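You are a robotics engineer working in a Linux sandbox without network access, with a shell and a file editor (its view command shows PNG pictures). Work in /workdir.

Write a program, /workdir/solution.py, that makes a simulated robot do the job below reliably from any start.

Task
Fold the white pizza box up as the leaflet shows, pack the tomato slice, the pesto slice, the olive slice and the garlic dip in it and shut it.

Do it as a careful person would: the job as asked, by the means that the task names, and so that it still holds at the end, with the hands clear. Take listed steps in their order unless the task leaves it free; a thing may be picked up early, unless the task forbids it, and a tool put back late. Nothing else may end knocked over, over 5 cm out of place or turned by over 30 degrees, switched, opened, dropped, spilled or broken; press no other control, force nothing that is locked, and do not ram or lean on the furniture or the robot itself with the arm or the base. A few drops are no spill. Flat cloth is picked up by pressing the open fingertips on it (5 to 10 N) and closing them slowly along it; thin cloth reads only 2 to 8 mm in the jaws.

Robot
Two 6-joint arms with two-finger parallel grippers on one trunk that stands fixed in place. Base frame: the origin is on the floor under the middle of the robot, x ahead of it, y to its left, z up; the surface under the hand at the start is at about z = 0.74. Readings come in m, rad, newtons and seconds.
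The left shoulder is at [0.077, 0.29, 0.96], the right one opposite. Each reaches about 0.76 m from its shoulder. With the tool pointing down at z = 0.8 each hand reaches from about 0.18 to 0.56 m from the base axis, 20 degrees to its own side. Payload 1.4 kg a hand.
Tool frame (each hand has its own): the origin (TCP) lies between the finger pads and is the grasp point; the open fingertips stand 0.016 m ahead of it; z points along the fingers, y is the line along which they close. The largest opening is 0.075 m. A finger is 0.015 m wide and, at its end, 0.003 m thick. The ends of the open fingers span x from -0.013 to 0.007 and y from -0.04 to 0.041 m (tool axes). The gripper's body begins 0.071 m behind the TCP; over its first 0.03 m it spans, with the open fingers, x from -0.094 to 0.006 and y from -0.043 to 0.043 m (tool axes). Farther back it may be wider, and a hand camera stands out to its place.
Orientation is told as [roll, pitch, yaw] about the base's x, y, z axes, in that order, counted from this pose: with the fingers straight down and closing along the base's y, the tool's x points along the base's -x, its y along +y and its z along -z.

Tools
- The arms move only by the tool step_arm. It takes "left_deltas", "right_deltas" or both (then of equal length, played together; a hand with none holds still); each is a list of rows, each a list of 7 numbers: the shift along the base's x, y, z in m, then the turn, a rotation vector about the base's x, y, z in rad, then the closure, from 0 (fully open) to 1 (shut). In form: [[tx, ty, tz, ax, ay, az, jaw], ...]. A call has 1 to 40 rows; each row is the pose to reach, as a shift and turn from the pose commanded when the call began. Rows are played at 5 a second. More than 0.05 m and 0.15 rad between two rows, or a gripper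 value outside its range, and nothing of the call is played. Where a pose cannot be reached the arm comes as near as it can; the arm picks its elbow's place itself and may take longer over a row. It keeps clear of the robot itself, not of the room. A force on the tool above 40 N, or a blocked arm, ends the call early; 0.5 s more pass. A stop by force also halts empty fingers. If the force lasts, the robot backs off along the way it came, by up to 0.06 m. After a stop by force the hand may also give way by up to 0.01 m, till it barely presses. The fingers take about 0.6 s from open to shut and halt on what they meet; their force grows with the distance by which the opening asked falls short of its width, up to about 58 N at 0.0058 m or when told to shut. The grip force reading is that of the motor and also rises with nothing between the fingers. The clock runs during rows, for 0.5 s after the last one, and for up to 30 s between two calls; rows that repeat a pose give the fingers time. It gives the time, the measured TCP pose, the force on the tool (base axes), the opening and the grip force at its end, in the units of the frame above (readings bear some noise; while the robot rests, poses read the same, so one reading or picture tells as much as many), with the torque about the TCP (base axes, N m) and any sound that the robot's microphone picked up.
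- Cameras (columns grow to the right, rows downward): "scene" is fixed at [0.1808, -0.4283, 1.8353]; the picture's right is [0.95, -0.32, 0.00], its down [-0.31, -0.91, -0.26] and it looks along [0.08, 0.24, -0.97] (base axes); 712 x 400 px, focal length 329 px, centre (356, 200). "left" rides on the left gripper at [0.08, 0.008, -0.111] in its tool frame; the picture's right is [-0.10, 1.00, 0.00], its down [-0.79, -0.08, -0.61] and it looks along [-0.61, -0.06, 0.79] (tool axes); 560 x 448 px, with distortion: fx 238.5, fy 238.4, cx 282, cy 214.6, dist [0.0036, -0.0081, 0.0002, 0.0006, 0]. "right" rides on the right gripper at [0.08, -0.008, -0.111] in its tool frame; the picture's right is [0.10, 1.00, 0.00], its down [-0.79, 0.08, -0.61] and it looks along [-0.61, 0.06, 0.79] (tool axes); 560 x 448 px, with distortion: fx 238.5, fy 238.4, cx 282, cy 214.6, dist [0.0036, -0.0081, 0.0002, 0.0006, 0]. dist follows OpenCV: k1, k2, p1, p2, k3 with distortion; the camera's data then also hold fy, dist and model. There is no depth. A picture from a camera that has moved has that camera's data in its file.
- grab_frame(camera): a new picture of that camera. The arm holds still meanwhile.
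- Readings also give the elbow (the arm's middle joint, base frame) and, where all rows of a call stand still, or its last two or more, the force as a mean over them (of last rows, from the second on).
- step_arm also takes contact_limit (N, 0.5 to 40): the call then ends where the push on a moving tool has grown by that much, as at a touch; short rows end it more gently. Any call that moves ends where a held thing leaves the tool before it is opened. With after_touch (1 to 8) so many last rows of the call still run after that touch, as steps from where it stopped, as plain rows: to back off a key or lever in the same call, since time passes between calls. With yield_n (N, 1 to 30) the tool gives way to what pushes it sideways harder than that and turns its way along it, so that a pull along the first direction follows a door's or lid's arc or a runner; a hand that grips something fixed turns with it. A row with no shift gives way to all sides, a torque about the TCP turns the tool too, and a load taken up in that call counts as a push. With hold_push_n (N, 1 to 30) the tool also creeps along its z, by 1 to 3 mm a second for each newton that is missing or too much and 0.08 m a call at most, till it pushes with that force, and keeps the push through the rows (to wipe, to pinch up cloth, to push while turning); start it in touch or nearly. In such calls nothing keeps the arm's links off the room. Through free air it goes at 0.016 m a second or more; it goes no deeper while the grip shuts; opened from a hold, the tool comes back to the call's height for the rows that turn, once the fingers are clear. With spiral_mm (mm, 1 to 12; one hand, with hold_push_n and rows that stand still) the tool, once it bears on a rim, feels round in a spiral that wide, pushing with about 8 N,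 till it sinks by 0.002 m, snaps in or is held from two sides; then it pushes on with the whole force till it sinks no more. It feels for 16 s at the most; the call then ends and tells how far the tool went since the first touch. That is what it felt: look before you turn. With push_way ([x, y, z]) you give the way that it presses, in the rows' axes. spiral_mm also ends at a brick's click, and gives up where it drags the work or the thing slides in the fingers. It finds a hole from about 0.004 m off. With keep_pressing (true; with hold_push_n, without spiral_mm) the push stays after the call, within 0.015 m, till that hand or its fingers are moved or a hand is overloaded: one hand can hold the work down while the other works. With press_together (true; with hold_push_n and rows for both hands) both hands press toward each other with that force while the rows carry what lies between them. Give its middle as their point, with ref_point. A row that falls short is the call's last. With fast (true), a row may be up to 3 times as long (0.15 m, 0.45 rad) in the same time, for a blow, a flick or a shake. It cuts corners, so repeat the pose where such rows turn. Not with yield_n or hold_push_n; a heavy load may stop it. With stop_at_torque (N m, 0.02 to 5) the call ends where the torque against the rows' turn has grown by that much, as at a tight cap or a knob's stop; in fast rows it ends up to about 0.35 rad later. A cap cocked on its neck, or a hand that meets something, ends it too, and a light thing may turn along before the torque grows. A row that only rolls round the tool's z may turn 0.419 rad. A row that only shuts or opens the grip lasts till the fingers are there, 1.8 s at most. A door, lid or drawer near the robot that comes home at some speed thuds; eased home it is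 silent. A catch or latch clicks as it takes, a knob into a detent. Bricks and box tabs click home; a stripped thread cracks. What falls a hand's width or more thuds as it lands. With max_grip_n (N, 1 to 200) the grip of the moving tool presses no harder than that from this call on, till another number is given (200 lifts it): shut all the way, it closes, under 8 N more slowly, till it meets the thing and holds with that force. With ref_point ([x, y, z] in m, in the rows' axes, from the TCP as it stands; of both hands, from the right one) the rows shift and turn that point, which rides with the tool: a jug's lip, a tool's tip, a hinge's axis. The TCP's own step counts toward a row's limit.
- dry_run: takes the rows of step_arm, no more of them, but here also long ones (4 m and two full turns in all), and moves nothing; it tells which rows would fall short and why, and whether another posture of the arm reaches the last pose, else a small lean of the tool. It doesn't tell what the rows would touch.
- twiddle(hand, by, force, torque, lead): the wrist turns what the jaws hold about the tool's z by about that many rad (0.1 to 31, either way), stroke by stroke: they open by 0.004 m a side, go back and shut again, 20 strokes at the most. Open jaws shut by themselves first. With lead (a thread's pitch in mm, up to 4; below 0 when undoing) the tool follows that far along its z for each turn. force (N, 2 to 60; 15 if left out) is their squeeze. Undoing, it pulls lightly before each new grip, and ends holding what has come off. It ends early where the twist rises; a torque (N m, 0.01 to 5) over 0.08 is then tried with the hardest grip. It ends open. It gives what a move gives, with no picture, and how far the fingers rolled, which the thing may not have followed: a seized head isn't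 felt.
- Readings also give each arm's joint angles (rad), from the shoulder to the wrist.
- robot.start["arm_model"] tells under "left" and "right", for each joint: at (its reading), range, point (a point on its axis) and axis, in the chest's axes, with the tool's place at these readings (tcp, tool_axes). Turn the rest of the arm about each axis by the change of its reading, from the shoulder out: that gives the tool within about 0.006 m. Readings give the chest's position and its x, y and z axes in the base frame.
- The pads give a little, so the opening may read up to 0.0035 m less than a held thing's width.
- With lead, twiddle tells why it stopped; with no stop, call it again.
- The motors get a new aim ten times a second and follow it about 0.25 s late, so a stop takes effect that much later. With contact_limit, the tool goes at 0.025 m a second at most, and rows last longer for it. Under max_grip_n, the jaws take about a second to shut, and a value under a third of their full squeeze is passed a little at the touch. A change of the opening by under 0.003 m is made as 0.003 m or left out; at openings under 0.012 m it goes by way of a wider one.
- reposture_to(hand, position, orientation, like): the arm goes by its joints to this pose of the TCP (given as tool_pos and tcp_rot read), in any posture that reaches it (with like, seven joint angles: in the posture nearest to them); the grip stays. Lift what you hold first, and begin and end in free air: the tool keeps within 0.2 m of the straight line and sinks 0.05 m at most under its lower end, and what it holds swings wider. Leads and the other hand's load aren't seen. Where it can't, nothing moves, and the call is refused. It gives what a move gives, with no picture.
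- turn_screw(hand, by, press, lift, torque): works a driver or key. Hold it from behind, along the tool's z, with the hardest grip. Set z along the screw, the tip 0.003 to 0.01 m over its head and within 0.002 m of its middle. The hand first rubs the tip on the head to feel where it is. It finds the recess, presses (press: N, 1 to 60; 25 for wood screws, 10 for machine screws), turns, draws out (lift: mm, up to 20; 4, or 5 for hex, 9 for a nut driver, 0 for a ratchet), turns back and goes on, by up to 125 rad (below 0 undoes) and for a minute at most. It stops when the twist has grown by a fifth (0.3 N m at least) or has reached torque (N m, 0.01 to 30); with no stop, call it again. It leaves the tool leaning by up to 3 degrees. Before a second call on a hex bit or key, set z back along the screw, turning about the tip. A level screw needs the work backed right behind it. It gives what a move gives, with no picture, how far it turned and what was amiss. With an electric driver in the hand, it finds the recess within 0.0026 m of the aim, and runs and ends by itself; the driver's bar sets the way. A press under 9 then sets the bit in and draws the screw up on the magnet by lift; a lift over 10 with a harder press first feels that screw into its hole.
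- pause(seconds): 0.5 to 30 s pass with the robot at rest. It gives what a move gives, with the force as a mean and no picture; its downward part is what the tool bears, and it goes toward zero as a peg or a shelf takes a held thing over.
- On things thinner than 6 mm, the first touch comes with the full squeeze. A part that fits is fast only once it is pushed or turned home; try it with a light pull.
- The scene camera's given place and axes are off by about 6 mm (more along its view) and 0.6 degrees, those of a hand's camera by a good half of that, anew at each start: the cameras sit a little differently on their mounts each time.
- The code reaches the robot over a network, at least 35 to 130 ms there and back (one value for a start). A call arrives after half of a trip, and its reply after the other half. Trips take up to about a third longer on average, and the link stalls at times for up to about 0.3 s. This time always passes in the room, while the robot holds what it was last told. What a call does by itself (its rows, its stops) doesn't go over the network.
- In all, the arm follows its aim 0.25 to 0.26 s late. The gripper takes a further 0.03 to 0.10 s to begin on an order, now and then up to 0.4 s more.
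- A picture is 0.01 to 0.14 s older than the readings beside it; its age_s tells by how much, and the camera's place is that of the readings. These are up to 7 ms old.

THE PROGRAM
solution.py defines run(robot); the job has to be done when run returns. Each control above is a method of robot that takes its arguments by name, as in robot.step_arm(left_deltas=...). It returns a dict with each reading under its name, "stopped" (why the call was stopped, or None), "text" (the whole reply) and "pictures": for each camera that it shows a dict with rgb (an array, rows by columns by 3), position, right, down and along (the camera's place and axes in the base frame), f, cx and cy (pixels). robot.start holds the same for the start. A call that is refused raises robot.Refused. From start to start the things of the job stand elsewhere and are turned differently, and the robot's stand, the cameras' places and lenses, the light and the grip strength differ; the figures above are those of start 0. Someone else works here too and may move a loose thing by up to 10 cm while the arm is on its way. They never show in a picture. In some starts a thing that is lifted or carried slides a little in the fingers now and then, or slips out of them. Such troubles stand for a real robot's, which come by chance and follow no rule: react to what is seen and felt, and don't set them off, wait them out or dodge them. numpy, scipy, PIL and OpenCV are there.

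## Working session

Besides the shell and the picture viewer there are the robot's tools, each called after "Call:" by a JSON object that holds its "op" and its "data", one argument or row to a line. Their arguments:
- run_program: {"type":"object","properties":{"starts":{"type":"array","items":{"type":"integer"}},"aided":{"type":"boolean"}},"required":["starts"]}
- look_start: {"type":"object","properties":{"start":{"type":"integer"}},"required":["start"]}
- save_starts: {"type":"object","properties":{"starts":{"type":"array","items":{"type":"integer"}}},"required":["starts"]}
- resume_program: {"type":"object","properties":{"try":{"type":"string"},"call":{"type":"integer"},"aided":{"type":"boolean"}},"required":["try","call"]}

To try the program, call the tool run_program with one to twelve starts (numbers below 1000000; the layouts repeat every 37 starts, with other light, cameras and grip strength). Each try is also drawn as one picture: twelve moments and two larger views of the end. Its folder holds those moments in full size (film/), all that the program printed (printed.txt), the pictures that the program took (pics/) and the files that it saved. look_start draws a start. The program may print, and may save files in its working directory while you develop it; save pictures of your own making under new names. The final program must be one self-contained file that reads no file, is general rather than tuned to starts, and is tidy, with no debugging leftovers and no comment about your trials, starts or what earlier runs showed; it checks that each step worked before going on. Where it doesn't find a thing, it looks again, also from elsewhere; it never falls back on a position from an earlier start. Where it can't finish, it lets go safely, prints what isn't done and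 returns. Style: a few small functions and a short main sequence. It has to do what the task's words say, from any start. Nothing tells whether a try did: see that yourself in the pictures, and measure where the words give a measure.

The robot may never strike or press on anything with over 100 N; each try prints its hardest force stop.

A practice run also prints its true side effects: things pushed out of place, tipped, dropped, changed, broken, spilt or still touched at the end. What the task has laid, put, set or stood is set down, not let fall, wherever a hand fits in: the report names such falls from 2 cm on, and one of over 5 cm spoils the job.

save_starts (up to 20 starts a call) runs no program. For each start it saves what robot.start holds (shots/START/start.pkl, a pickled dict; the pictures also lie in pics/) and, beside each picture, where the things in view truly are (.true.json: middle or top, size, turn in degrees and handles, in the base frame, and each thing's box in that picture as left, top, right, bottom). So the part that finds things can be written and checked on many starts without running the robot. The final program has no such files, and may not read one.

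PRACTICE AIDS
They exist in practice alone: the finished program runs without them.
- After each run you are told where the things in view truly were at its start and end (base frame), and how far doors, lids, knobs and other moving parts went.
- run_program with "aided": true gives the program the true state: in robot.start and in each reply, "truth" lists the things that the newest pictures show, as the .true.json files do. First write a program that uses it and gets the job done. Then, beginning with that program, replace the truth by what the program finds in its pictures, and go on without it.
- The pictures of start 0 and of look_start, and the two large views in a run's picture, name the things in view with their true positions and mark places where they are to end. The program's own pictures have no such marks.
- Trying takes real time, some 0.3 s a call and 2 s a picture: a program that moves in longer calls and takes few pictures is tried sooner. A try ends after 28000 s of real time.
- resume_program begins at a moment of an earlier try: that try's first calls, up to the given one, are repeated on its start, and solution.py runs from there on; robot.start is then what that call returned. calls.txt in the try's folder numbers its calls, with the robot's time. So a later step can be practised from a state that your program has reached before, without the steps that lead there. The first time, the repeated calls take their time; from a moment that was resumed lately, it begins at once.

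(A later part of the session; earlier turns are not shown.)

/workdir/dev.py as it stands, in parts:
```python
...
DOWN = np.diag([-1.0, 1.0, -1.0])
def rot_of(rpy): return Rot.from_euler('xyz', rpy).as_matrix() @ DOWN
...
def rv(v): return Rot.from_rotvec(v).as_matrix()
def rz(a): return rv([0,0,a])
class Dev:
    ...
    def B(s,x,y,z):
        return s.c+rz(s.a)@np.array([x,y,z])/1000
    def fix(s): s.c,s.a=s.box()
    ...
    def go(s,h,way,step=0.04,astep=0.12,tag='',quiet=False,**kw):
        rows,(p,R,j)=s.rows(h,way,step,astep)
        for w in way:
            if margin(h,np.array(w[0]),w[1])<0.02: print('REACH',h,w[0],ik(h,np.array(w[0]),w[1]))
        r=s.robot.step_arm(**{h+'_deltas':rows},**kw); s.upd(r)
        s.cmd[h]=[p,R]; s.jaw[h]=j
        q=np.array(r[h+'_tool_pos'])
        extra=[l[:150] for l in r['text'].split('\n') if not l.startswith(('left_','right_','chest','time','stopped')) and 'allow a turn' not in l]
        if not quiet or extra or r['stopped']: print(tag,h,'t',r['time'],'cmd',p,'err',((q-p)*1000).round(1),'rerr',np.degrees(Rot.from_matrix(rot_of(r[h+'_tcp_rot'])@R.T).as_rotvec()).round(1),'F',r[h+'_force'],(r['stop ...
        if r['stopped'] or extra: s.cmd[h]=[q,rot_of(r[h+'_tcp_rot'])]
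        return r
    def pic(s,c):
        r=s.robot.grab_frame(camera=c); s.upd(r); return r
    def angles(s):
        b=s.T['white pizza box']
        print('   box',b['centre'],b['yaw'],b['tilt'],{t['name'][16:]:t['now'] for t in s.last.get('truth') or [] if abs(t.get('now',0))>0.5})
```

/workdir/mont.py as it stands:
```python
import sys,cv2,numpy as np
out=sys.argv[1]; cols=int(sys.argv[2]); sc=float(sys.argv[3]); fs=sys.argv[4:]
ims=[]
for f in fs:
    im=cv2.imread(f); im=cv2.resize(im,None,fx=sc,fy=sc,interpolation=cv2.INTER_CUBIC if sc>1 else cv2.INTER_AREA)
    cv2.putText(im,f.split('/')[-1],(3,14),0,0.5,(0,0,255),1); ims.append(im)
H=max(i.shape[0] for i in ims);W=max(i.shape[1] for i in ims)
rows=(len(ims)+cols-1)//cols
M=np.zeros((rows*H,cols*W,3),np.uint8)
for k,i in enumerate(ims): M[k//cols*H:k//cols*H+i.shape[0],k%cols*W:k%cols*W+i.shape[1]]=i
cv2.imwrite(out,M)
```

View /workdir/v/lay.png

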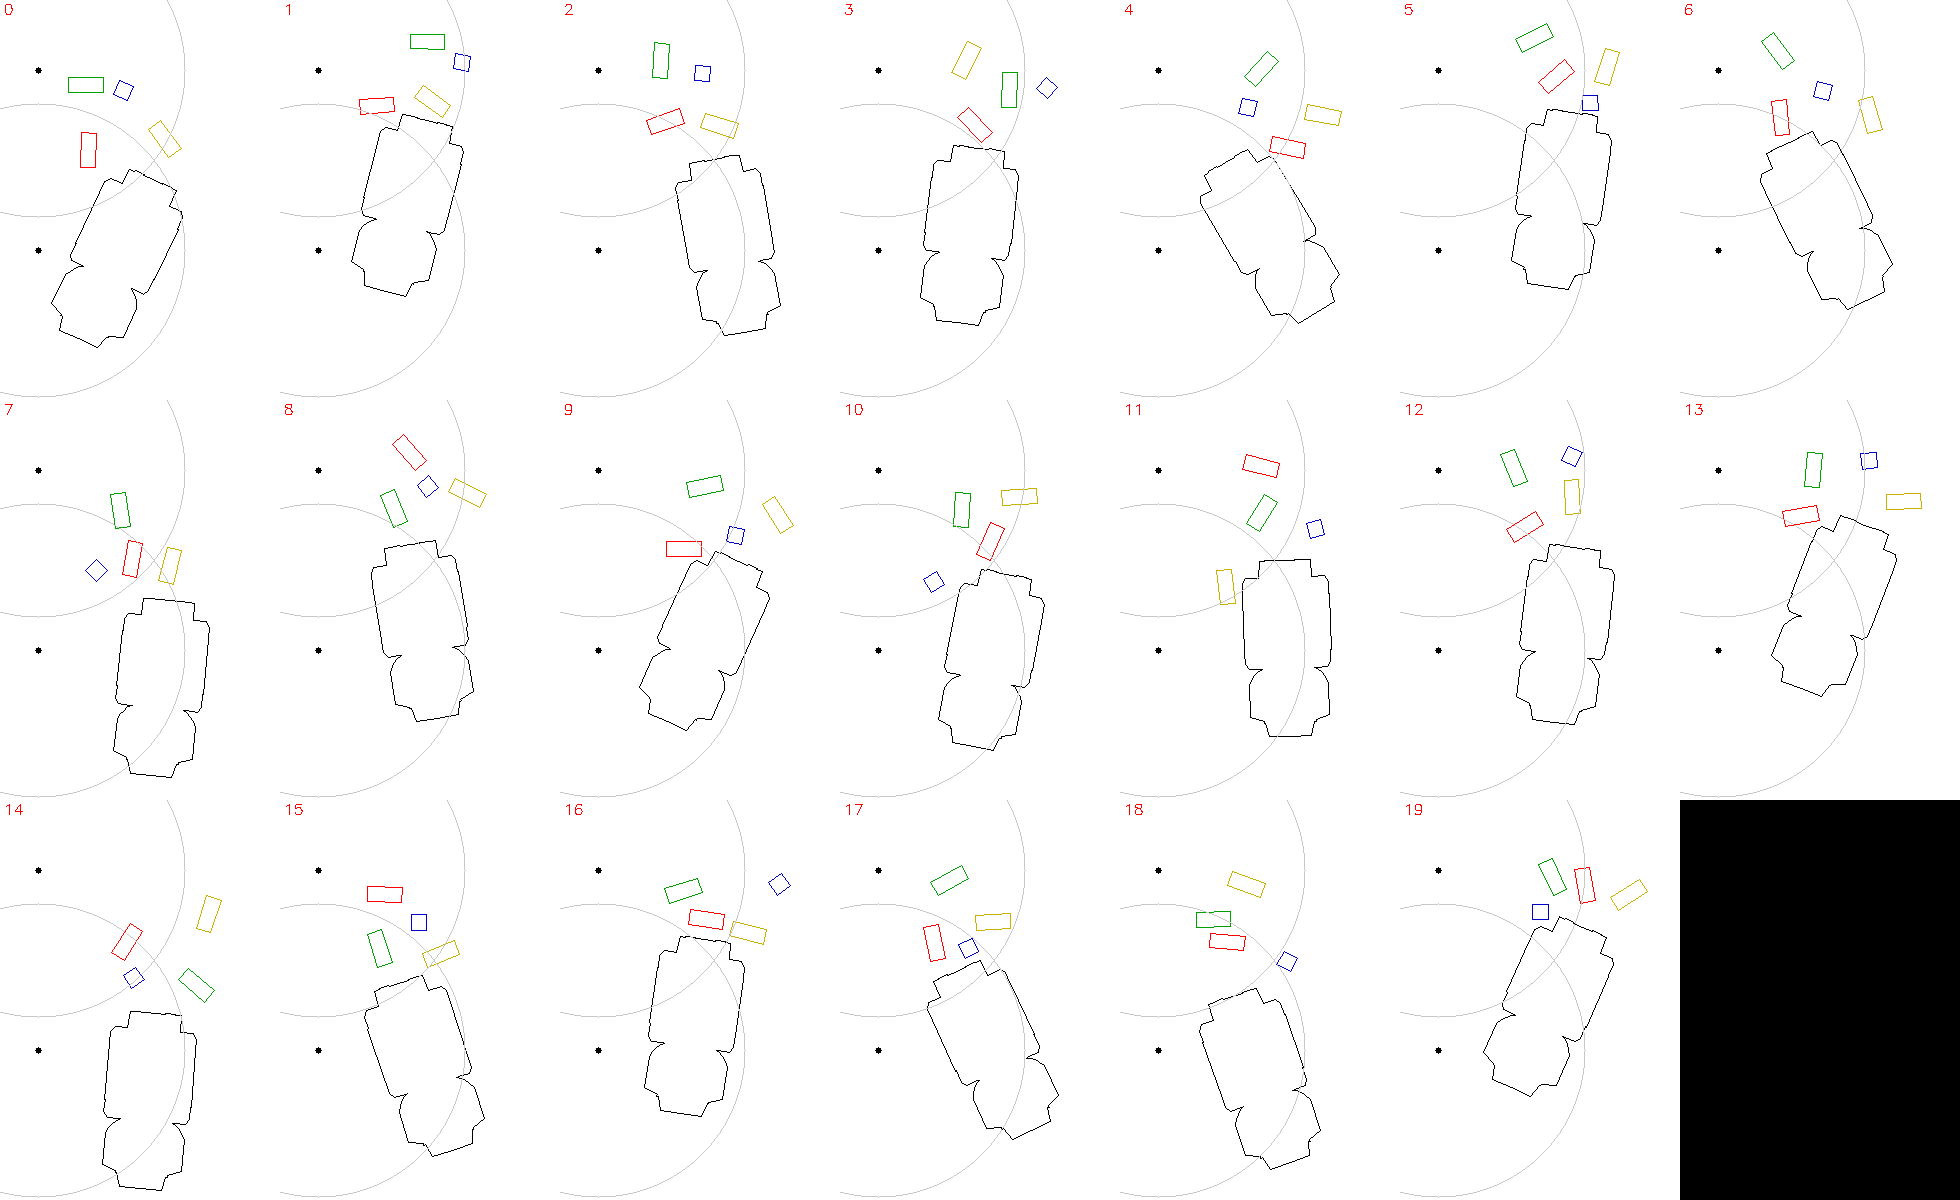

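Call:
{"op": "run_program", "data": {
  "starts": [8],
  "aided": true
}}

```text
start 8: the program ran to its end; ended at 37 s after 22 calls; force stops 1, the hardest at 40 N; side effects: slice box is still touched; picture: runs/014_start8/film.png
truly, at the start (base frame, m): white pizza box middle [0.399, -0.154, 0.741], turned -171.0 degrees; tomato slice middle [0.366, 0.359, 0.749], turned 42.0 degrees; white pizza box inside top [0.399, -0.156, 0.743], turned -171.0 degrees; pesto slice middle [0.314, 0.171, 0.749], turned 22.0 degrees; olive slice middle [0.558, 0.223, 0.749], turned 63.0 degrees; garlic dip middle [0.426, 0.245, 0.751], turned -50.0 degrees; white pizza box right front ear middle [0.263, -0.052, 0.741], turned to -0.0 degrees (shut 90.0, open 0.0); white pizza box front wall middle [0.38, -0.032, 0.741], turned to -0.0 degrees (shut 90.0, open 0.0); white pizza box wall top middle [0.375, -0.003, 0.741], turned to -0.0 degrees (shut 90.0, open 0.0); white pizza box right side middle [0.282, -0.173, 0.741], turned to 0.0 degrees (shut 90.0, open 0.0); white pizza box inner wall middle [0.371, 0.026, 0.741], turned to -0.0 degrees (shut 90.0, open 0.0); white pizza box left front ear middle [0.497, -0.015, 0.741], turned to -0.0 degrees (shut 90.0, open 0.0); white pizza box left side middle [0.516, -0.136, 0.741], turned to 0.0 degrees (shut 90.0, open 0.0); white pizza box right back ear middle [0.302, -0.294, 0.741], turned to 0.0 degrees (shut 90.0, open 0.0); white pizza box back wall middle [0.418, -0.276, 0.741], turned to -0.0 degrees (shut 90.0, open 0.0); white pizza box left back ear middle [0.535, -0.257, 0.741], turned to 0.0 degrees (shut 90.0, open 0.0)
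truly, at the end (base frame, m): white pizza box middle [0.403, -0.162, 0.741], turned -170.0 degrees; tomato slice middle [0.366, 0.359, 0.749], turned 42.0 degrees; white pizza box inside top [0.403, -0.163, 0.743], turned -170.0 degrees; pesto slice middle [0.314, 0.171, 0.749], turned 22.0 degrees; olive slice middle [0.558, 0.223, 0.749], turned 63.0 degrees; garlic dip middle [0.426, 0.245, 0.751], turned -50.0 degrees; white pizza box front wall middle [0.381, -0.04, 0.742], turned to 0.1 degrees (shut 90.0, open 0.0); white pizza box wall top middle [0.376, -0.011, 0.742], turned to -0.0 degrees (shut 90.0, open 0.0); white pizza box left side middle [0.519, -0.141, 0.742], turned to 0.0 degrees (shut 90.0, open 0.0); white pizza box right side middle [0.286, -0.182, 0.742], turned to 0.0 degrees (shut 90.0, open 0.0); white pizza box inner wall middle [0.371, 0.018, 0.742], turned to -0.1 degrees (shut 90.0, open 0.0); white pizza box left front ear middle [0.498, -0.021, 0.742], turned to 0.0 degrees (shut 90.0, open 0.0); white pizza box right front ear middle [0.265, -0.062, 0.742], turned to 0.0 degrees (shut 90.0, open 0.0); white pizza box back wall middle [0.424, -0.283, 0.741], turned to 0.0 degrees (shut 90.0, open 0.0); white pizza box left back ear middle [0.54, -0.262, 0.742], turned to 0.0 degrees (shut 90.0, open 0.0); white pizza box right back ear middle [0.308, -0.303, 0.742], turned to 0.0 degrees (shut 90.0, open 0.0)
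truly, parts that move: white pizza box right front ear turns from 90 (shut) to 0 (open) degrees: -0 at the start, -0 to -0 on the way, 0 at the end; white pizza box front wall turns from 90 (shut) to 0 (open) degrees: -0 at the start, -0 to 0.1 on the way, 0.1 at the end; white pizza box wall top turns from 90 (shut) to 0 (open) degrees: -0 at the start, -0 to -0 on the way, -0 at the end; white pizza box right side turns from 90 (shut) to 0 (open) degrees: 0 at the start, 0 to 0 on the way, 0 at the end; white pizza box inner wall turns from 90 (shut) to 0 (open) degrees: -0 at the start, -0.1 to -0 on the way, -0.1 at the end; white pizza box left front ear turns from 90 (shut) to 0 (open) degrees: -0 at the start, -0 to -0 on the way, 0 at the end; white pizza box left side turns from 90 (shut) to 0 (open) degrees: 0 at the start, 0 to 0 on the way, 0 at the end; white pizza box right back ear turns from 90 (shut) to 0 (open) degrees: 0 at the start, 0 to 0 on the way, 0 at the end
 [0.3697 0.0313 0.7828] err [-0.4  0.9 -0.1] rerr [ 0.1 -0.   0.2] F [0.5, 0.0, -1.7]  ['stops so far: 1, the hardest at 40 N']
20 [0.1, -0.0, -0.1] [0.5, 0.0, -1.7] [-0.4  0.9 -0.1] [0.403, -0.162, 0.741] -170.0
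 left t 16.6 cmd [0.3702 0.0278 0.7896] err [-0.5 -0.6  0.8] rerr [ 0.  -0.1 -0. ] F [1.2, -0.3, -2.2]  ['stops so far: 1, the hardest at 40 N']
25 [0.1, -0.0, -0.1] [1.2, -0.3, -2.2] [-0.5 -0.6  0.8] [0.403, -0.162, 0.741] -170.0
 left t 17.4 cmd [0.3708 0.0239 0.796 ] err [-0.2  0.1 -0.3] rerr [ 0.  0. -0.] F [-0.4, 0.8, -0.8]  ['stops so far: 1, the hardest at 40 N']
30 [0.1, -0.0, -0.1] [-0.4, 0.8, -0.8] [-0.2  0.1 -0.3] [0.403, -0.162, 0.741] -170.0
 left t 18.4 cmd [0.3715 0.0194 0.802 ] err [1.  0.4 0.2] rerr [-0.1 -0.  -0.1] F [0.5, 0.0, -0.3]  ['stops so far: 1, the hardest at 40 N']
35 [0.1, -0.0, -0.1] [0.5, 0.0, -0.3] [1.  0.4 0.2] [0.403, -0.162, 0.741] -170.0
 left t 19.2 cmd [0.3723 0.0144 0.8076] err [0.1 0.2 0. ] rerr [-0.1 -0.  -0.1] F [0.4, -0.4, -1.4]  ['stops so far: 1, the hardest at 40 N']
40 [0.1, -0.0, -0.1] [0.4, -0.4, -1.4] [0.1 0.2 0. ] [0.403, -0.162, 0.741] -170.0
 left t 20.3 cmd [0.3741 0.0033 0.8171] err [-0.3 -0.4 -1. ] rerr [-0.1 -0.  -0.2] F [-0.5, 1.7, -1.1]  ['stops so far: 1, the hardest at 40 N']
50 [0.1, -0.0, -0.1] [-0.5, 1.7, -1.1] [-0.3 -0.4 -1. ] [0.403, -0.162, 0.741] -170.0
 left t 21.4 cmd [ 0.3761 -0.0092  0.8245] err [0.7 0.3 0.9] rerr [ 0.2 -0.2  0.2] F [-2.4, -0.2, 0.4]  ['stops so far: 1, the hardest at 40 N']
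60 [0.1, -0.0, -0.1] [-2.4, -0.2, 0.4] [0.7 0.3 0.9] [0.403, -0.162, 0.741] -170.0
 left t 23.3 cmd [0.3617 0.0818 0.8728] err [ 0.1 -1.6 -1.1] rerr [0.5 0.2 0.5] F [2.6, -1.1, -0.2]  ['stops so far: 1, the hardest at 40 N']
back [0.1, -0.0, -0.1] [2.6, -1.1, -0.2] [ 0.1 -1.6 -1.1] [0.403, -0.162, 0.741] -170.0
 left t 27.9 cmd [0.3617 0.0818 0.8728] err [-0.4  0.7  0.6] rerr [-0.2 -0.   0.1] F [2.0, -0.2, 0.4]  ['stops so far: 1, the hardest at 40 N']
wait [0.1, -0.0, -0.1] [2.0, -0.2, 0.4] [-0.4  0.7  0.6] [0.403, -0.162, 0.741] -170.0
 left t 32.5 cmd [0.3617 0.0818 0.8728] err [ 0.  -0.   0.7] rerr [ 0.  -0.1 -0.3] F [-0.6, 1.1, 0.1]  ['stops so far: 1, the hardest at 40 N']
wait [0.1, -0.0, -0.1] [-0.6, 1.1, 0.1] [ 0.  -0.   0.7] [0.403, -0.162, 0.741] -170.0
 left t 37.2 cmd [0.3617 0.0818 0.8728] err [0.3 0.7 0.2] rerr [ 0.   0.  -0.2] F [-0.7, -0.1, -0.3]  ['stops so far: 1, the hardest at 40 N']
wait [0.1, -0.0, -0.1] [-0.7, -0.1, -0.3] [0.3 0.7 0.2] [0.403, -0.162, 0.741] -170.0
```

```bash
cd /workdir && head -12 runs/014_start8/printed.txt | cut -c1-250; sed -i "s/'time','stopped'))/'time','stopped','stops so far'))/" dev.py
```

```text
 right t 1.8 cmd [ 0.3927 -0.1145  0.82  ] err [-0.5 -0.   0.9] rerr [-0.2  0.  -0. ] F [0.7, 0.5, -0.5]  
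 right t 4.1 cmd [ 0.3927 -0.1145  0.748 ] err [ 0.5 -0.3  5.9] rerr [-0.3  0.2 -0. ] F [-4.5, -2.6, 19.4]  
above [0.0, -0.0, -0.0] [-1.0, 0.0, 1.6] [ 0.3  0.9 -0.2] [0.399, -0.154, 0.741] -171.0
down [0.0, -0.0, -0.0] [-1.2, 1.6, 2.8] [-0.2  0.1  1.8] [0.399, -0.154, 0.741] -171.0
 left t 11.7 cmd [0.3684 0.0393 0.7508] err [-2.1 19.4  3.3] rerr [-0.1  0.2  0.1] F [0.5, 0.9, 1.3] stopped in row 4 (left hand): the force on the tool passed its limit at 40 N (the readings ['stops so far: 1, the hardest at 40 N']
pre [0.0, -0.0, -0.0] [0.5, 0.9, 1.3] [-2.1 19.4  3.3] [0.399, -0.154, 0.741] -171.0
 left t 12.9 cmd [0.3686 0.0379 0.7606] err [-3.5 10.4 -5.6] rerr [2.5 0.9 0.3] F [-2.2, 5.0, 4.1]  ['stops so far: 1, the hardest at 40 N']
5 [0.0, -0.0, -0.0] [-2.2, 5.0, 4.1] [-3.5 10.4 -5.6] [0.402, -0.16, 0.741] -170.0
 left t 14.0 cmd [0.3689 0.0363 0.7682] err [ 0.8 -6.4  1.7] rerr [-1.3 -0.2 -0.2] F [-0.7, 0.5, -0.4]  ['stops so far: 1, the hardest at 40 N']
10 [0.1, -0.0, -0.1] [-0.7, 0.5, -0.4] [ 0.8 -6.4  1.7] [0.403, -0.162, 0.741] -170.0
 left t 14.9 cmd [0.3692 0.0341 0.7756] err [ 0.6 -2.   0.1] rerr [-0.6 -0.3 -0.2] F [-0.5, -0.1, -3.2]  ['stops so far: 1, the hardest at 40 N']
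15 [0.1, -0.0, -0.1] [-0.5, -0.1, -3.2] [ 0.6 -2.   0.1] [0.403, -0.162, 0.741] -170.0
```

```bash
cd /workdir && cat > e4.py <<'EOF'
def run(robot):
    d=Dev(robot); d.fix(); A=rz(d.a)
    RR=rz(0.6)@rot_of([0,-0.35,0])
    d.go('right',[(d.B(0,10,80),RR,1)])
    d.go('right',[(d.B(0,10,7),RR,1)],step=0.01)
    R=A@rv([-0.2,0,0])@DOWN
    def pose(y,z): return (d.B(0,y,z)-R@np.array([0,38,15.5])/1000,R,0)
    def st(tag,way,step=0.004):
        r=d.go('left',way,step=step,astep=0.1,quiet=True)
        print(tag,[d.T[k]['now'] for k in ('front wall','wall top','inner wall')],r['left_force'],((np.array(r['left_tool_pos'])-way[-1][0])*1000).round(1),d.T['white pizza box']['centre'],d.T['white pizza box']['yaw'])
    st('above',[pose(218,40)],0.03); d.pic('scene')
    st('down',[pose(218,-3)],0.01)
    st('pre',[pose(207-15,-1)],0.008)
    for a in (3,6,10,15,20,25,30,35,40,50,60):
        r=110-a*0.12-15
        st(a,[pose(96.5+r*np.cos(np.radians(a)),r*np.sin(np.radians(a)))],0.01)
        if a in (10,30): d.pic('left')
    st('back',[pose(230,120)],0.02)
    for i in range(3): st('wait',[pose(230,120)]*20,0.01)
EOF
cat kin.py dev.py e4.py > solution.py
```

```text
(no output)
```

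Call:
{"op": "run_program", "data": {
  "starts": [8],
  "aided": true
}}

```text
start 8: the program ran to its end; ended at 37 s after 23 calls; force stops 0; side effects: slice box is still touched; picture: runs/015_start8/film.png
truly, at the start (base frame, m): white pizza box middle [0.399, -0.154, 0.741], turned -171.0 degrees; tomato slice middle [0.366, 0.359, 0.749], turned 42.0 degrees; white pizza box inside top [0.399, -0.156, 0.743], turned -171.0 degrees; pesto slice middle [0.314, 0.171, 0.749], turned 22.0 degrees; olive slice middle [0.558, 0.223, 0.749], turned 63.0 degrees; garlic dip middle [0.426, 0.245, 0.751], turned -50.0 degrees; white pizza box right front ear middle [0.263, -0.052, 0.741], turned to -0.0 degrees (shut 90.0, open 0.0); white pizza box front wall middle [0.38, -0.032, 0.741], turned to -0.0 degrees (shut 90.0, open 0.0); white pizza box wall top middle [0.375, -0.003, 0.741], turned to -0.0 degrees (shut 90.0, open 0.0); white pizza box right side middle [0.282, -0.173, 0.741], turned to 0.0 degrees (shut 90.0, open 0.0); white pizza box inner wall middle [0.371, 0.026, 0.741], turned to -0.0 degrees (shut 90.0, open 0.0); white pizza box left front ear middle [0.497, -0.015, 0.741], turned to -0.0 degrees (shut 90.0, open 0.0); white pizza box left side middle [0.516, -0.136, 0.741], turned to 0.0 degrees (shut 90.0, open 0.0); white pizza box right back ear middle [0.302, -0.294, 0.741], turned to 0.0 degrees (shut 90.0, open 0.0); white pizza box back wall middle [0.418, -0.276, 0.741], turned to -0.0 degrees (shut 90.0, open 0.0); white pizza box left back ear middle [0.535, -0.257, 0.741], turned to 0.0 degrees (shut 90.0, open 0.0)
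truly, at the end (base frame, m): white pizza box middle [0.4, -0.154, 0.741], turned -171.0 degrees; tomato slice middle [0.366, 0.359, 0.749], turned 42.0 degrees; white pizza box inside top [0.4, -0.156, 0.743], turned -171.0 degrees; pesto slice middle [0.314, 0.171, 0.749], turned 22.0 degrees; olive slice middle [0.558, 0.223, 0.749], turned 63.0 degrees; garlic dip middle [0.426, 0.245, 0.751], turned -50.0 degrees; white pizza box front wall middle [0.381, -0.032, 0.742], turned to 0.4 degrees (shut 90.0, open 0.0); white pizza box left side middle [0.516, -0.136, 0.741], turned to 0.0 degrees (shut 90.0, open 0.0); white pizza box right side middle [0.283, -0.172, 0.741], turned to 0.0 degrees (shut 90.0, open 0.0); white pizza box back wall middle [0.419, -0.276, 0.741], turned to 0.0 degrees (shut 90.0, open 0.0); white pizza box wall top middle [0.376, -0.003, 0.742], turned to -0.5 degrees (shut 90.0, open 0.0); white pizza box inner wall middle [0.371, 0.026, 0.742], turned to -0.3 degrees (shut 90.0, open 0.0); white pizza box left front ear middle [0.497, -0.015, 0.742], turned to 0.0 degrees (shut 90.0, open 0.0); white pizza box right front ear middle [0.264, -0.051, 0.742], turned to 0.0 degrees (shut 90.0, open 0.0); white pizza box left back ear middle [0.535, -0.257, 0.742], turned to 0.0 degrees (shut 90.0, open 0.0); white pizza box right back ear middle [0.302, -0.293, 0.742], turned to 0.0 degrees (shut 90.0, open 0.0)
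truly, parts that move: white pizza box right front ear turns from 90 (shut) to 0 (open) degrees: -0 at the start, -0 to -0 on the way, 0 at the end; white pizza box front wall turns from 90 (shut) to 0 (open) degrees: -0 at the start, -0 to 11.1 on the way, 0.4 at the end; white pizza box wall top turns from 90 (shut) to 0 (open) degrees: -0 at the start, -0.5 to 8.2 on the way, -0.5 at the end; white pizza box right side turns from 90 (shut) to 0 (open) degrees: 0 at the start, 0 to 0 on the way, 0 at the end; white pizza box inner wall turns from 90 (shut) to 0 (open) degrees: -0 at the start, -0.3 to 7.3 on the way, -0.3 at the end; white pizza box left front ear turns from 90 (shut) to 0 (open) degrees: -0 at the start, -0 to -0 on the way, 0 at the end; white pizza box left side turns from 90 (shut) to 0 (open) degrees: 0 at the start, 0 to 0 on the way, 0 at the end; white pizza box right back ear turns from 90 (shut) to 0 (open) degrees: 0 at the start, 0 to 0 on the way, 0 at the end
 right t 1.8 cmd [ 0.3974 -0.1441  0.82  ] err [-1.4 -0.5  1.2] rerr [-0.4 -0.1 -0.1] F [0.6, 0.0, -0.3]  
 right t 4.1 cmd [ 0.3974 -0.1441  0.747 ] err [-0.2 -0.6  6.4] rerr [-0.4  0.2 -0.2] F [-5.6, -2.2, 25.9]  
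above [0.0, -0.0, -0.0] [-1.6, 0.9, 1.2] [-0.8 -0.7  0.7] [0.399, -0.154, 0.741] -171.0
down [0.0, -0.0, -0.0] [-0.5, 1.6, 7.6] [-0.2  0.5  3.1] [0.399, -0.154, 0.741] -171.0
pre [0.0, -0.0, -0.0] [-1.5, 3.2, 4.0] [-5.6 13.3 -0.3] [0.399, -0.154, 0.741] -171.0
3 [0.9, -0.0, -0.0] [-0.9, 3.2, -0.7] [-5.3 12.4 -3.7] [0.399, -0.154, 0.741] -171.0
6 [2.3, 0.6, 0.4] [0.7, 3.7, -0.4] [-5.4 12.8 -4.6] [0.399, -0.154, 0.741] -171.0
10 [4.3, 2.2, 1.8] [0.5, 3.5, -1.1] [-5.5 13.5 -4.4] [0.399, -0.154, 0.741] -171.0
15 [6.7, 4.0, 3.5] [2.0, 1.3, -1.5] [-5.7 14.5 -4.3] [0.399, -0.154, 0.741] -171.0
20 [9.0, 6.1, 5.4] [2.3, 3.6, -1.0] [-5.9 15.4 -4.1] [0.399, -0.154, 0.741] -171.0
25 [11.1, 8.2, 7.3] [-2.1, 4.5, -0.4] [-6.2 16.2 -4.3] [0.399, -0.154, 0.741] -171.0
30 [0.4, -0.5, -0.3] [0.3, 0.4, -1.3] [-3.9  8.1 -3.3] [0.399, -0.154, 0.741] -171.0
35 [0.4, -0.5, -0.3] [1.3, -1.5, -0.1] [ 1.2  0.7 -0.8] [0.399, -0.154, 0.741] -171.0
40 [0.4, -0.5, -0.3] [-1.6, 2.5, 0.0] [ 0.9  0.6 -0.2] [0.399, -0.154, 0.741] -171.0
50 [0.4, -0.5, -0.3] [-2.2, 1.9, 0.2] [1.2 1.2 0.2] [0.399, -0.154, 0.741] -171.0
60 [0.4, -0.5, -0.3] [-1.4, 5.2, -1.7] [-2.2 12.5 -2.5] [0.399, -0.154, 0.741] -171.0
back [0.4, -0.5, -0.3] [2.3, -0.6, 0.3] [ 0.9  0.9 -0.5] [0.399, -0.154, 0.741] -171.0
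wait [0.4, -0.5, -0.3] [1.0, -1.2, 0.0] [ 1.1  1.7 -0.3] [0.4, -0.154, 0.741] -171.0
wait [0.4, -0.5, -0.3] [1.5, -1.0, -0.1] [ 1.1  1.7 -0.2] [0.4, -0.154, 0.741] -171.0
wait [0.4, -0.5, -0.3] [0.4, 0.1, 0.2] [ 1.   1.8 -0.2] [0.4, -0.154, 0.741] -171.0
```

```bash
cd /workdir && cat > e5.py <<'EOF'
def run(robot):
    d=Dev(robot); d.fix(); A=rz(d.a); rad=np.radians
    d.go('right',[(d.B(150,-60,110),A@rz(1.2)@DOWN,0)])
    # holder: tool x = +Y, tool y = +X
    RH=A@rv([0,-rad(8),0])@rv([-rad(20),0,0])@rz(-np.pi/2)@DOWN
    def hold(z): return (d.B(-100,45,z)-RH@np.array([6,-39,15.5])/1000,RH,0)
    d.go('left',[hold(60)]); d.go('left',[hold(-5)],step=0.012)
    Y=-50
    def pose(x,z,psi,beta,lean=12,cx=-6):
        R=A@rv([0,rad(lean),0])@rz(rad(psi))@rv([rad(beta),0,0])@rz(np.pi/2)@DOWN   # tool x=-Y, y=-X
        return (d.B(x,Y-cx,z)-R@np.array([cx,-38,15.5])/1000,R,0)
    def st(tag,way,step=0.004):
        r=d.go('right',way,step=step,astep=0.08,quiet=True); b=d.T['white pizza box']
        print(tag,[d.T[k]['now'] for k in ('left side','right side')],b['tilt'],r['right_force'],r['left_force'][2],((np.array(r['right_tool_pos'])-way[-1][0])*1000).round(1),b['centre'],b['yaw'])
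    st('above',[pose(153,30,10,0)],0.03); d.pic('right')
    st('down',[pose(153,-3,10,0)],0.01)
    st('pre',[pose(145-17,-1,10,0)],0.008)
    st('lift',[pose(145-17,10,10,0)],0.003)
    st('lift',[pose(145-18,22,10,0)],0.003)
    st('pitch',[pose(145-18,25,10,25)],0.003); d.pic('right')
    st('yaw',[pose(145-18,25,-15,25)],0.003)
    st('pitch',[pose(145-18,22,-15,0,cx=6)],0.003); d.pic('right')
    for x,z in ((122,32),(115,45),(105,52),(90,55),(75,52),(60,45)):
        st((x,z),[pose(x,z,-5,0,cx=6)],0.005)
    d.pic('right'); d.pic('scene')
    st('back',[pose(140,50,-5,0)],0.01)
    for i in range(2): st('wait',[pose(140,50,-5,0)]*20,0.01)
EOF
cat kin.py dev.py e5.py > solution.py
```

```text
(no output)
```

Call:
{"op": "run_program", "data": {
  "starts": [3],
  "aided": true
}}

```text
start 3: the program ran to its end; ended at 41 s after 25 calls; force stops 0; side effects: slice box right side is still touched; picture: runs/016_start3/film.png
truly, at the start (base frame, m): white pizza box middle [0.371, -0.167, 0.741], turned 173.0 degrees; tomato slice middle [0.384, 0.117, 0.749], turned 44.0 degrees; white pizza box inside top [0.371, -0.169, 0.743], turned 173.0 degrees; pesto slice middle [0.499, 0.233, 0.749], turned 179.0 degrees; olive slice middle [0.355, 0.332, 0.749], turned -27.0 degrees; garlic dip middle [0.623, 0.24, 0.751], turned -133.0 degrees; white pizza box right front ear middle [0.268, -0.032, 0.741], turned to -0.0 degrees (shut 90.0, open 0.0); white pizza box right side middle [0.254, -0.153, 0.741], turned to -0.0 degrees (shut 90.0, open 0.0); white pizza box front wall middle [0.386, -0.045, 0.741], turned to -0.0 degrees (shut 90.0, open 0.0); white pizza box wall top middle [0.389, -0.015, 0.741], turned to -0.0 degrees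 (shut 90.0, open 0.0); white pizza box inner wall middle [0.393, 0.014, 0.741], turned to -0.0 degrees (shut 90.0, open 0.0); white pizza box right back ear middle [0.24, -0.275, 0.741], turned to 0.0 degrees (shut 90.0, open 0.0); white pizza box left front ear middle [0.503, -0.06, 0.741], turned to -0.0 degrees (shut 90.0, open 0.0); white pizza box back wall middle [0.357, -0.29, 0.741], turned to -0.0 degrees (shut 90.0, open 0.0); white pizza box left side middle [0.489, -0.181, 0.741], turned to 0.0 degrees (shut 90.0, open 0.0); white pizza box left back ear middle [0.474, -0.303, 0.741], turned to 0.0 degrees (shut 90.0, open 0.0)
truly, at the end (base frame, m): white pizza box middle [0.371, -0.168, 0.742], turned 173.0 degrees; tomato slice middle [0.384, 0.117, 0.749], turned 44.0 degrees; white pizza box inside top [0.371, -0.169, 0.743], turned 173.0 degrees; pesto slice middle [0.499, 0.233, 0.749], turned 179.0 degrees; olive slice middle [0.355, 0.332, 0.749], turned -27.0 degrees; garlic dip middle [0.623, 0.24, 0.751], turned -133.0 degrees; white pizza box right side middle [0.254, -0.154, 0.741], turned to -0.0 degrees (shut 90.0, open 0.0); white pizza box left side middle [0.489, -0.182, 0.742], turned to 1.1 degrees (shut 90.0, open 0.0); white pizza box right front ear middle [0.269, -0.032, 0.742], turned to 0.1 degrees (shut 90.0, open 0.0); white pizza box front wall middle [0.386, -0.045, 0.742], turned to 0.5 degrees (shut 90.0, open 0.0); white pizza box left back ear middle [0.474, -0.303, 0.742], turned to -0.0 degrees (shut 90.0, open 0.0); white pizza box wall top middle [0.389, -0.016, 0.742], turned to -0.0 degrees (shut 90.0, open 0.0); white pizza box inner wall middle [0.393, 0.014, 0.742], turned to -0.0 degrees (shut 90.0, open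 0.0); white pizza box back wall middle [0.357, -0.29, 0.742], turned to 0.0 degrees (shut 90.0, open 0.0); white pizza box right back ear middle [0.24, -0.275, 0.741], turned to 0.0 degrees (shut 90.0, open 0.0); white pizza box left front ear middle [0.503, -0.06, 0.742], turned to -0.0 degrees (shut 90.0, open 0.0)
truly, parts that move: white pizza box right front ear turns from 90 (shut) to 0 (open) degrees: -0 at the start, -0 to 0.1 on the way, 0.1 at the end; white pizza box right side turns from 90 (shut) to 0 (open) degrees: -0 at the start, -0 to 4.6 on the way, -0 at the end; white pizza box front wall turns from 90 (shut) to 0 (open) degrees: -0 at the start, -0 to 0.5 on the way, 0.5 at the end; white pizza box wall top turns from 90 (shut) to 0 (open) degrees: -0 at the start, -0 to -0 on the way, -0 at the end; white pizza box inner wall turns from 90 (shut) to 0 (open) degrees: -0 at the start, -0 to -0 on the way, -0 at the end; white pizza box right back ear turns from 90 (shut) to 0 (open) degrees: 0 at the start, 0 to 0 on the way, 0 at the end; white pizza box left front ear turns from 90 (shut) to 0 (open) degrees: -0 at the start, -0 to -0 on the way, -0 at the end; white pizza box back wall turns from 90 (shut) to 0 (open) degrees: -0 at the start, -0 to 1.3 on the way, 0 at the end
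 right t 2.4 cmd [ 0.5126 -0.2448  0.85  ] err [-0.9  0.3  2. ] rerr [-0.2 -0.4 -0. ] F [-4.3, 0.1, -0.8]  
 left t 6.0 cmd [ 0.3132 -0.1149  0.8219] err [-1.2  0.9 -1.2] rerr [ 0.4 -0.1  0.2] F [-1.8, 3.9, 0.3]  
 left t 7.8 cmd [ 0.3132 -0.1149  0.7569] err [-1.6  1.2  9.2] rerr [-0.3  1.  -0. ] F [0.5, 2.5, 22.1]  
above [-0.0, -0.0] 0 [3.2, 1.8, -0.4] 21.3 [ 0.7 -1.4  0.9] [0.371, -0.167, 0.742] 173.0
down [-0.0, -0.0] 0 [1.4, -0.3, 6.4] 21.2 [-0.1 -1.8  3.4] [0.371, -0.167, 0.742] 173.0
pre [-0.0, -0.0] 0 [4.0, 0.4, 2.6] 21.0 [17.1 -1.1 -0.4] [0.371, -0.167, 0.742] 173.0
lift [0.3, 1.9] 2 [4.3, -0.7, -1.5] 20.8 [14.1 -0.8 -2.5] [0.371, -0.167, 0.745] 173.0
lift [1.1, 4.6] 5 [2.9, -1.4, -0.6] 20.3 [14.6 -1.  -2.6] [0.371, -0.167, 0.749] 173.0
pitch [1.1, -0.0] 0 [-0.4, 0.0, 0.5] 20.5 [ 4.3 -0.8 -0. ] [0.371, -0.168, 0.742] 173.0
yaw [1.1, -0.0] 0 [-0.5, -0.2, 0.7] 20.3 [-0.5 -0.1 -1.6] [0.371, -0.168, 0.742] 173.0
pitch [1.1, -0.0] 0 [-2.8, -0.8, 1.3] 20.2 [ 0.6 -0.4  0.6] [0.371, -0.168, 0.742] 173.0
(122, 32) [1.1, -0.0] 0 [4.3, 0.1, -1.3] 19.8 [ 0.  -0.2  0.2] [0.371, -0.168, 0.742] 173.0
(115, 45) [1.1, -0.0] 0 [2.8, 0.7, -0.8] 21.3 [ 0.5  0.2 -1.7] [0.371, -0.168, 0.742] 173.0
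(105, 52) [1.1, -0.0] 0 [2.2, 0.3, 0.6] 20.2 [-0.2 -0.9  0.1] [0.371, -0.168, 0.742] 173.0
(90, 55) [1.1, -0.0] 0 [1.9, -0.7, -0.7] 21.3 [-0.4 -0.8 -0.4] [0.371, -0.168, 0.742] 173.0
(75, 52) [1.1, -0.0] 0 [2.6, 1.0, -1.3] 19.9 [-0.  -0.7 -1.7] [0.371, -0.168, 0.742] 173.0
(60, 45) [1.1, -0.0] 0 [1.7, 0.6, 0.7] 20.8 [ 2.2 -1.1 -1.2] [0.371, -0.168, 0.742] 173.0
back [1.1, -0.0] 0 [-3.7, 0.1, 0.5] 20.8 [1.8 1.3 1.2] [0.371, -0.168, 0.742] 173.0
wait [1.1, -0.0] 0 [-2.5, -1.2, 0.9] 20.1 [2.  1.3 1.3] [0.371, -0.168, 0.742] 173.0
wait [1.1, -0.0] 0 [-2.6, -0.1, -0.3] 19.9 [2.1 1.3 1.3] [0.371, -0.168, 0.742] 173.0
```

```bash
cd /workdir && ls runs/016_start3/pics runs/016_start3/film; python3 mont.py v/m.png 2 1.3 runs/016_start3/pics/*right.png
```

```text
runs/016_start3/film:
00_0s.png
01_6s.png
02_6s.png
03_12s.png
04_18s.png
05_23s.png
06_23s.png
07_28s.png
08_30s.png
09_36s.png
10_36s.png
11_41s.png

runs/016_start3/pics:
000_left.json
000_left.png
000_right.json
000_right.png
000_scene.json
000_scene.png
006_right.json
006_right.png
014_right.json
014_right.png
017_right.json
017_right.png
026_right.json
026_right.png
027_scene.json
027_scene.png
```

View /workdir/v/m.png

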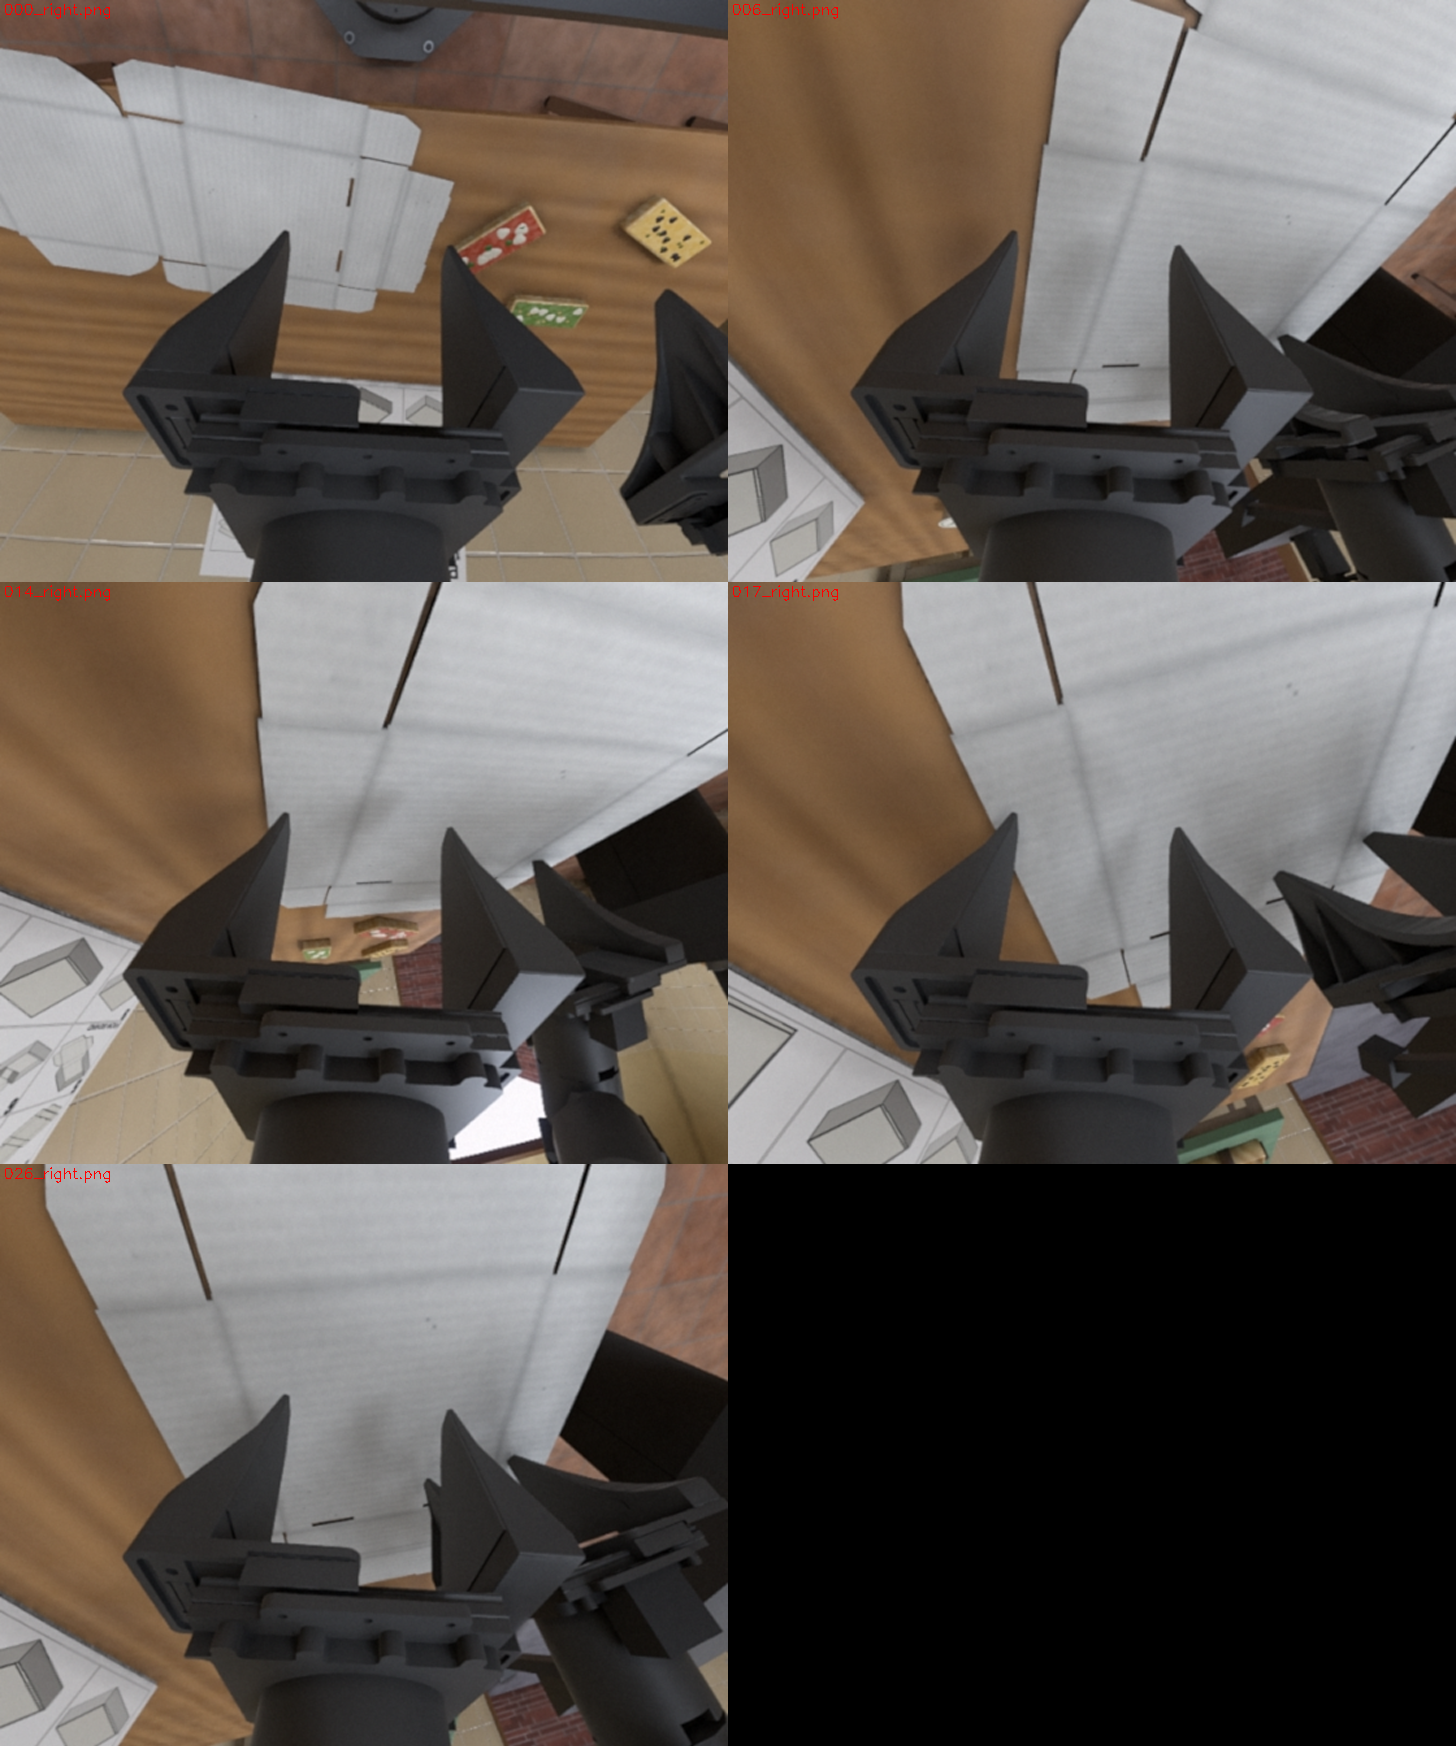

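```bash
cd /workdir && cat > e5.py <<'EOF'
def run(robot):
    d=Dev(robot); d.fix(); A=rz(d.a); rad=np.radians
    d.go('right',[(d.B(150,-60,110),A@rz(1.2)@DOWN,0)])
    RH=A@rv([0,-rad(8),0])@rv([-rad(25),0,0])@rz(-np.pi/2)@DOWN
    def hold(z): return (d.B(-112,55,z)-RH@np.array([6,0,15.5])/1000,RH,1)
    d.go('left',[hold(60)]); d.go('left',[hold(-5)],step=0.012)
    Y=-60
    def pose(x,z,lean=22):
        R=A@rv([0,rad(lean),0])@rz(np.pi/2)@DOWN   # tool x=-Y, y=-X
        return (d.B(x,Y,z)-R@np.array([0,3,15.5])/1000,R,1)
    def st(tag,way,step=0.004):
        r=d.go('right',way,step=step,astep=0.08,quiet=True); b=d.T['white pizza box']
        print(tag,[d.T[k]['now'] for k in ('left side','right side','back wall','lid')],b['tilt'],r['right_force'],r['left_force'][2],((np.array(r['right_tool_pos'])-way[-1][0])*1000).round(1),b['centre'],b['yaw'])
    st('above',[pose(153,30)],0.03); d.pic('right')
    st('down',[pose(153,-2)],0.01)
    st('pre',[pose(145-22,0)],0.008)
    for g in (3,8,15,22,30,37,44,50):
        st(g,[pose(-91.5+236.5*np.cos(rad(g))-22,236.5*np.sin(rad(g)))],0.006)
    d.pic('scene')
    for g in (44,37,30,22,15):
        st(g,[pose(-91.5+236.5*np.cos(rad(g))-10,236.5*np.sin(rad(g)))],0.006)
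    st('back',[pose(165,60)],0.01)
    d.go('left',[hold(80)],step=0.012)
    for i in range(3): st('wait',[pose(165,60)]*20,0.01)
    d.pic('scene'); d.angles()
EOF
cat kin.py dev.py e5.py > solution.py
```

```text
(no output)
```

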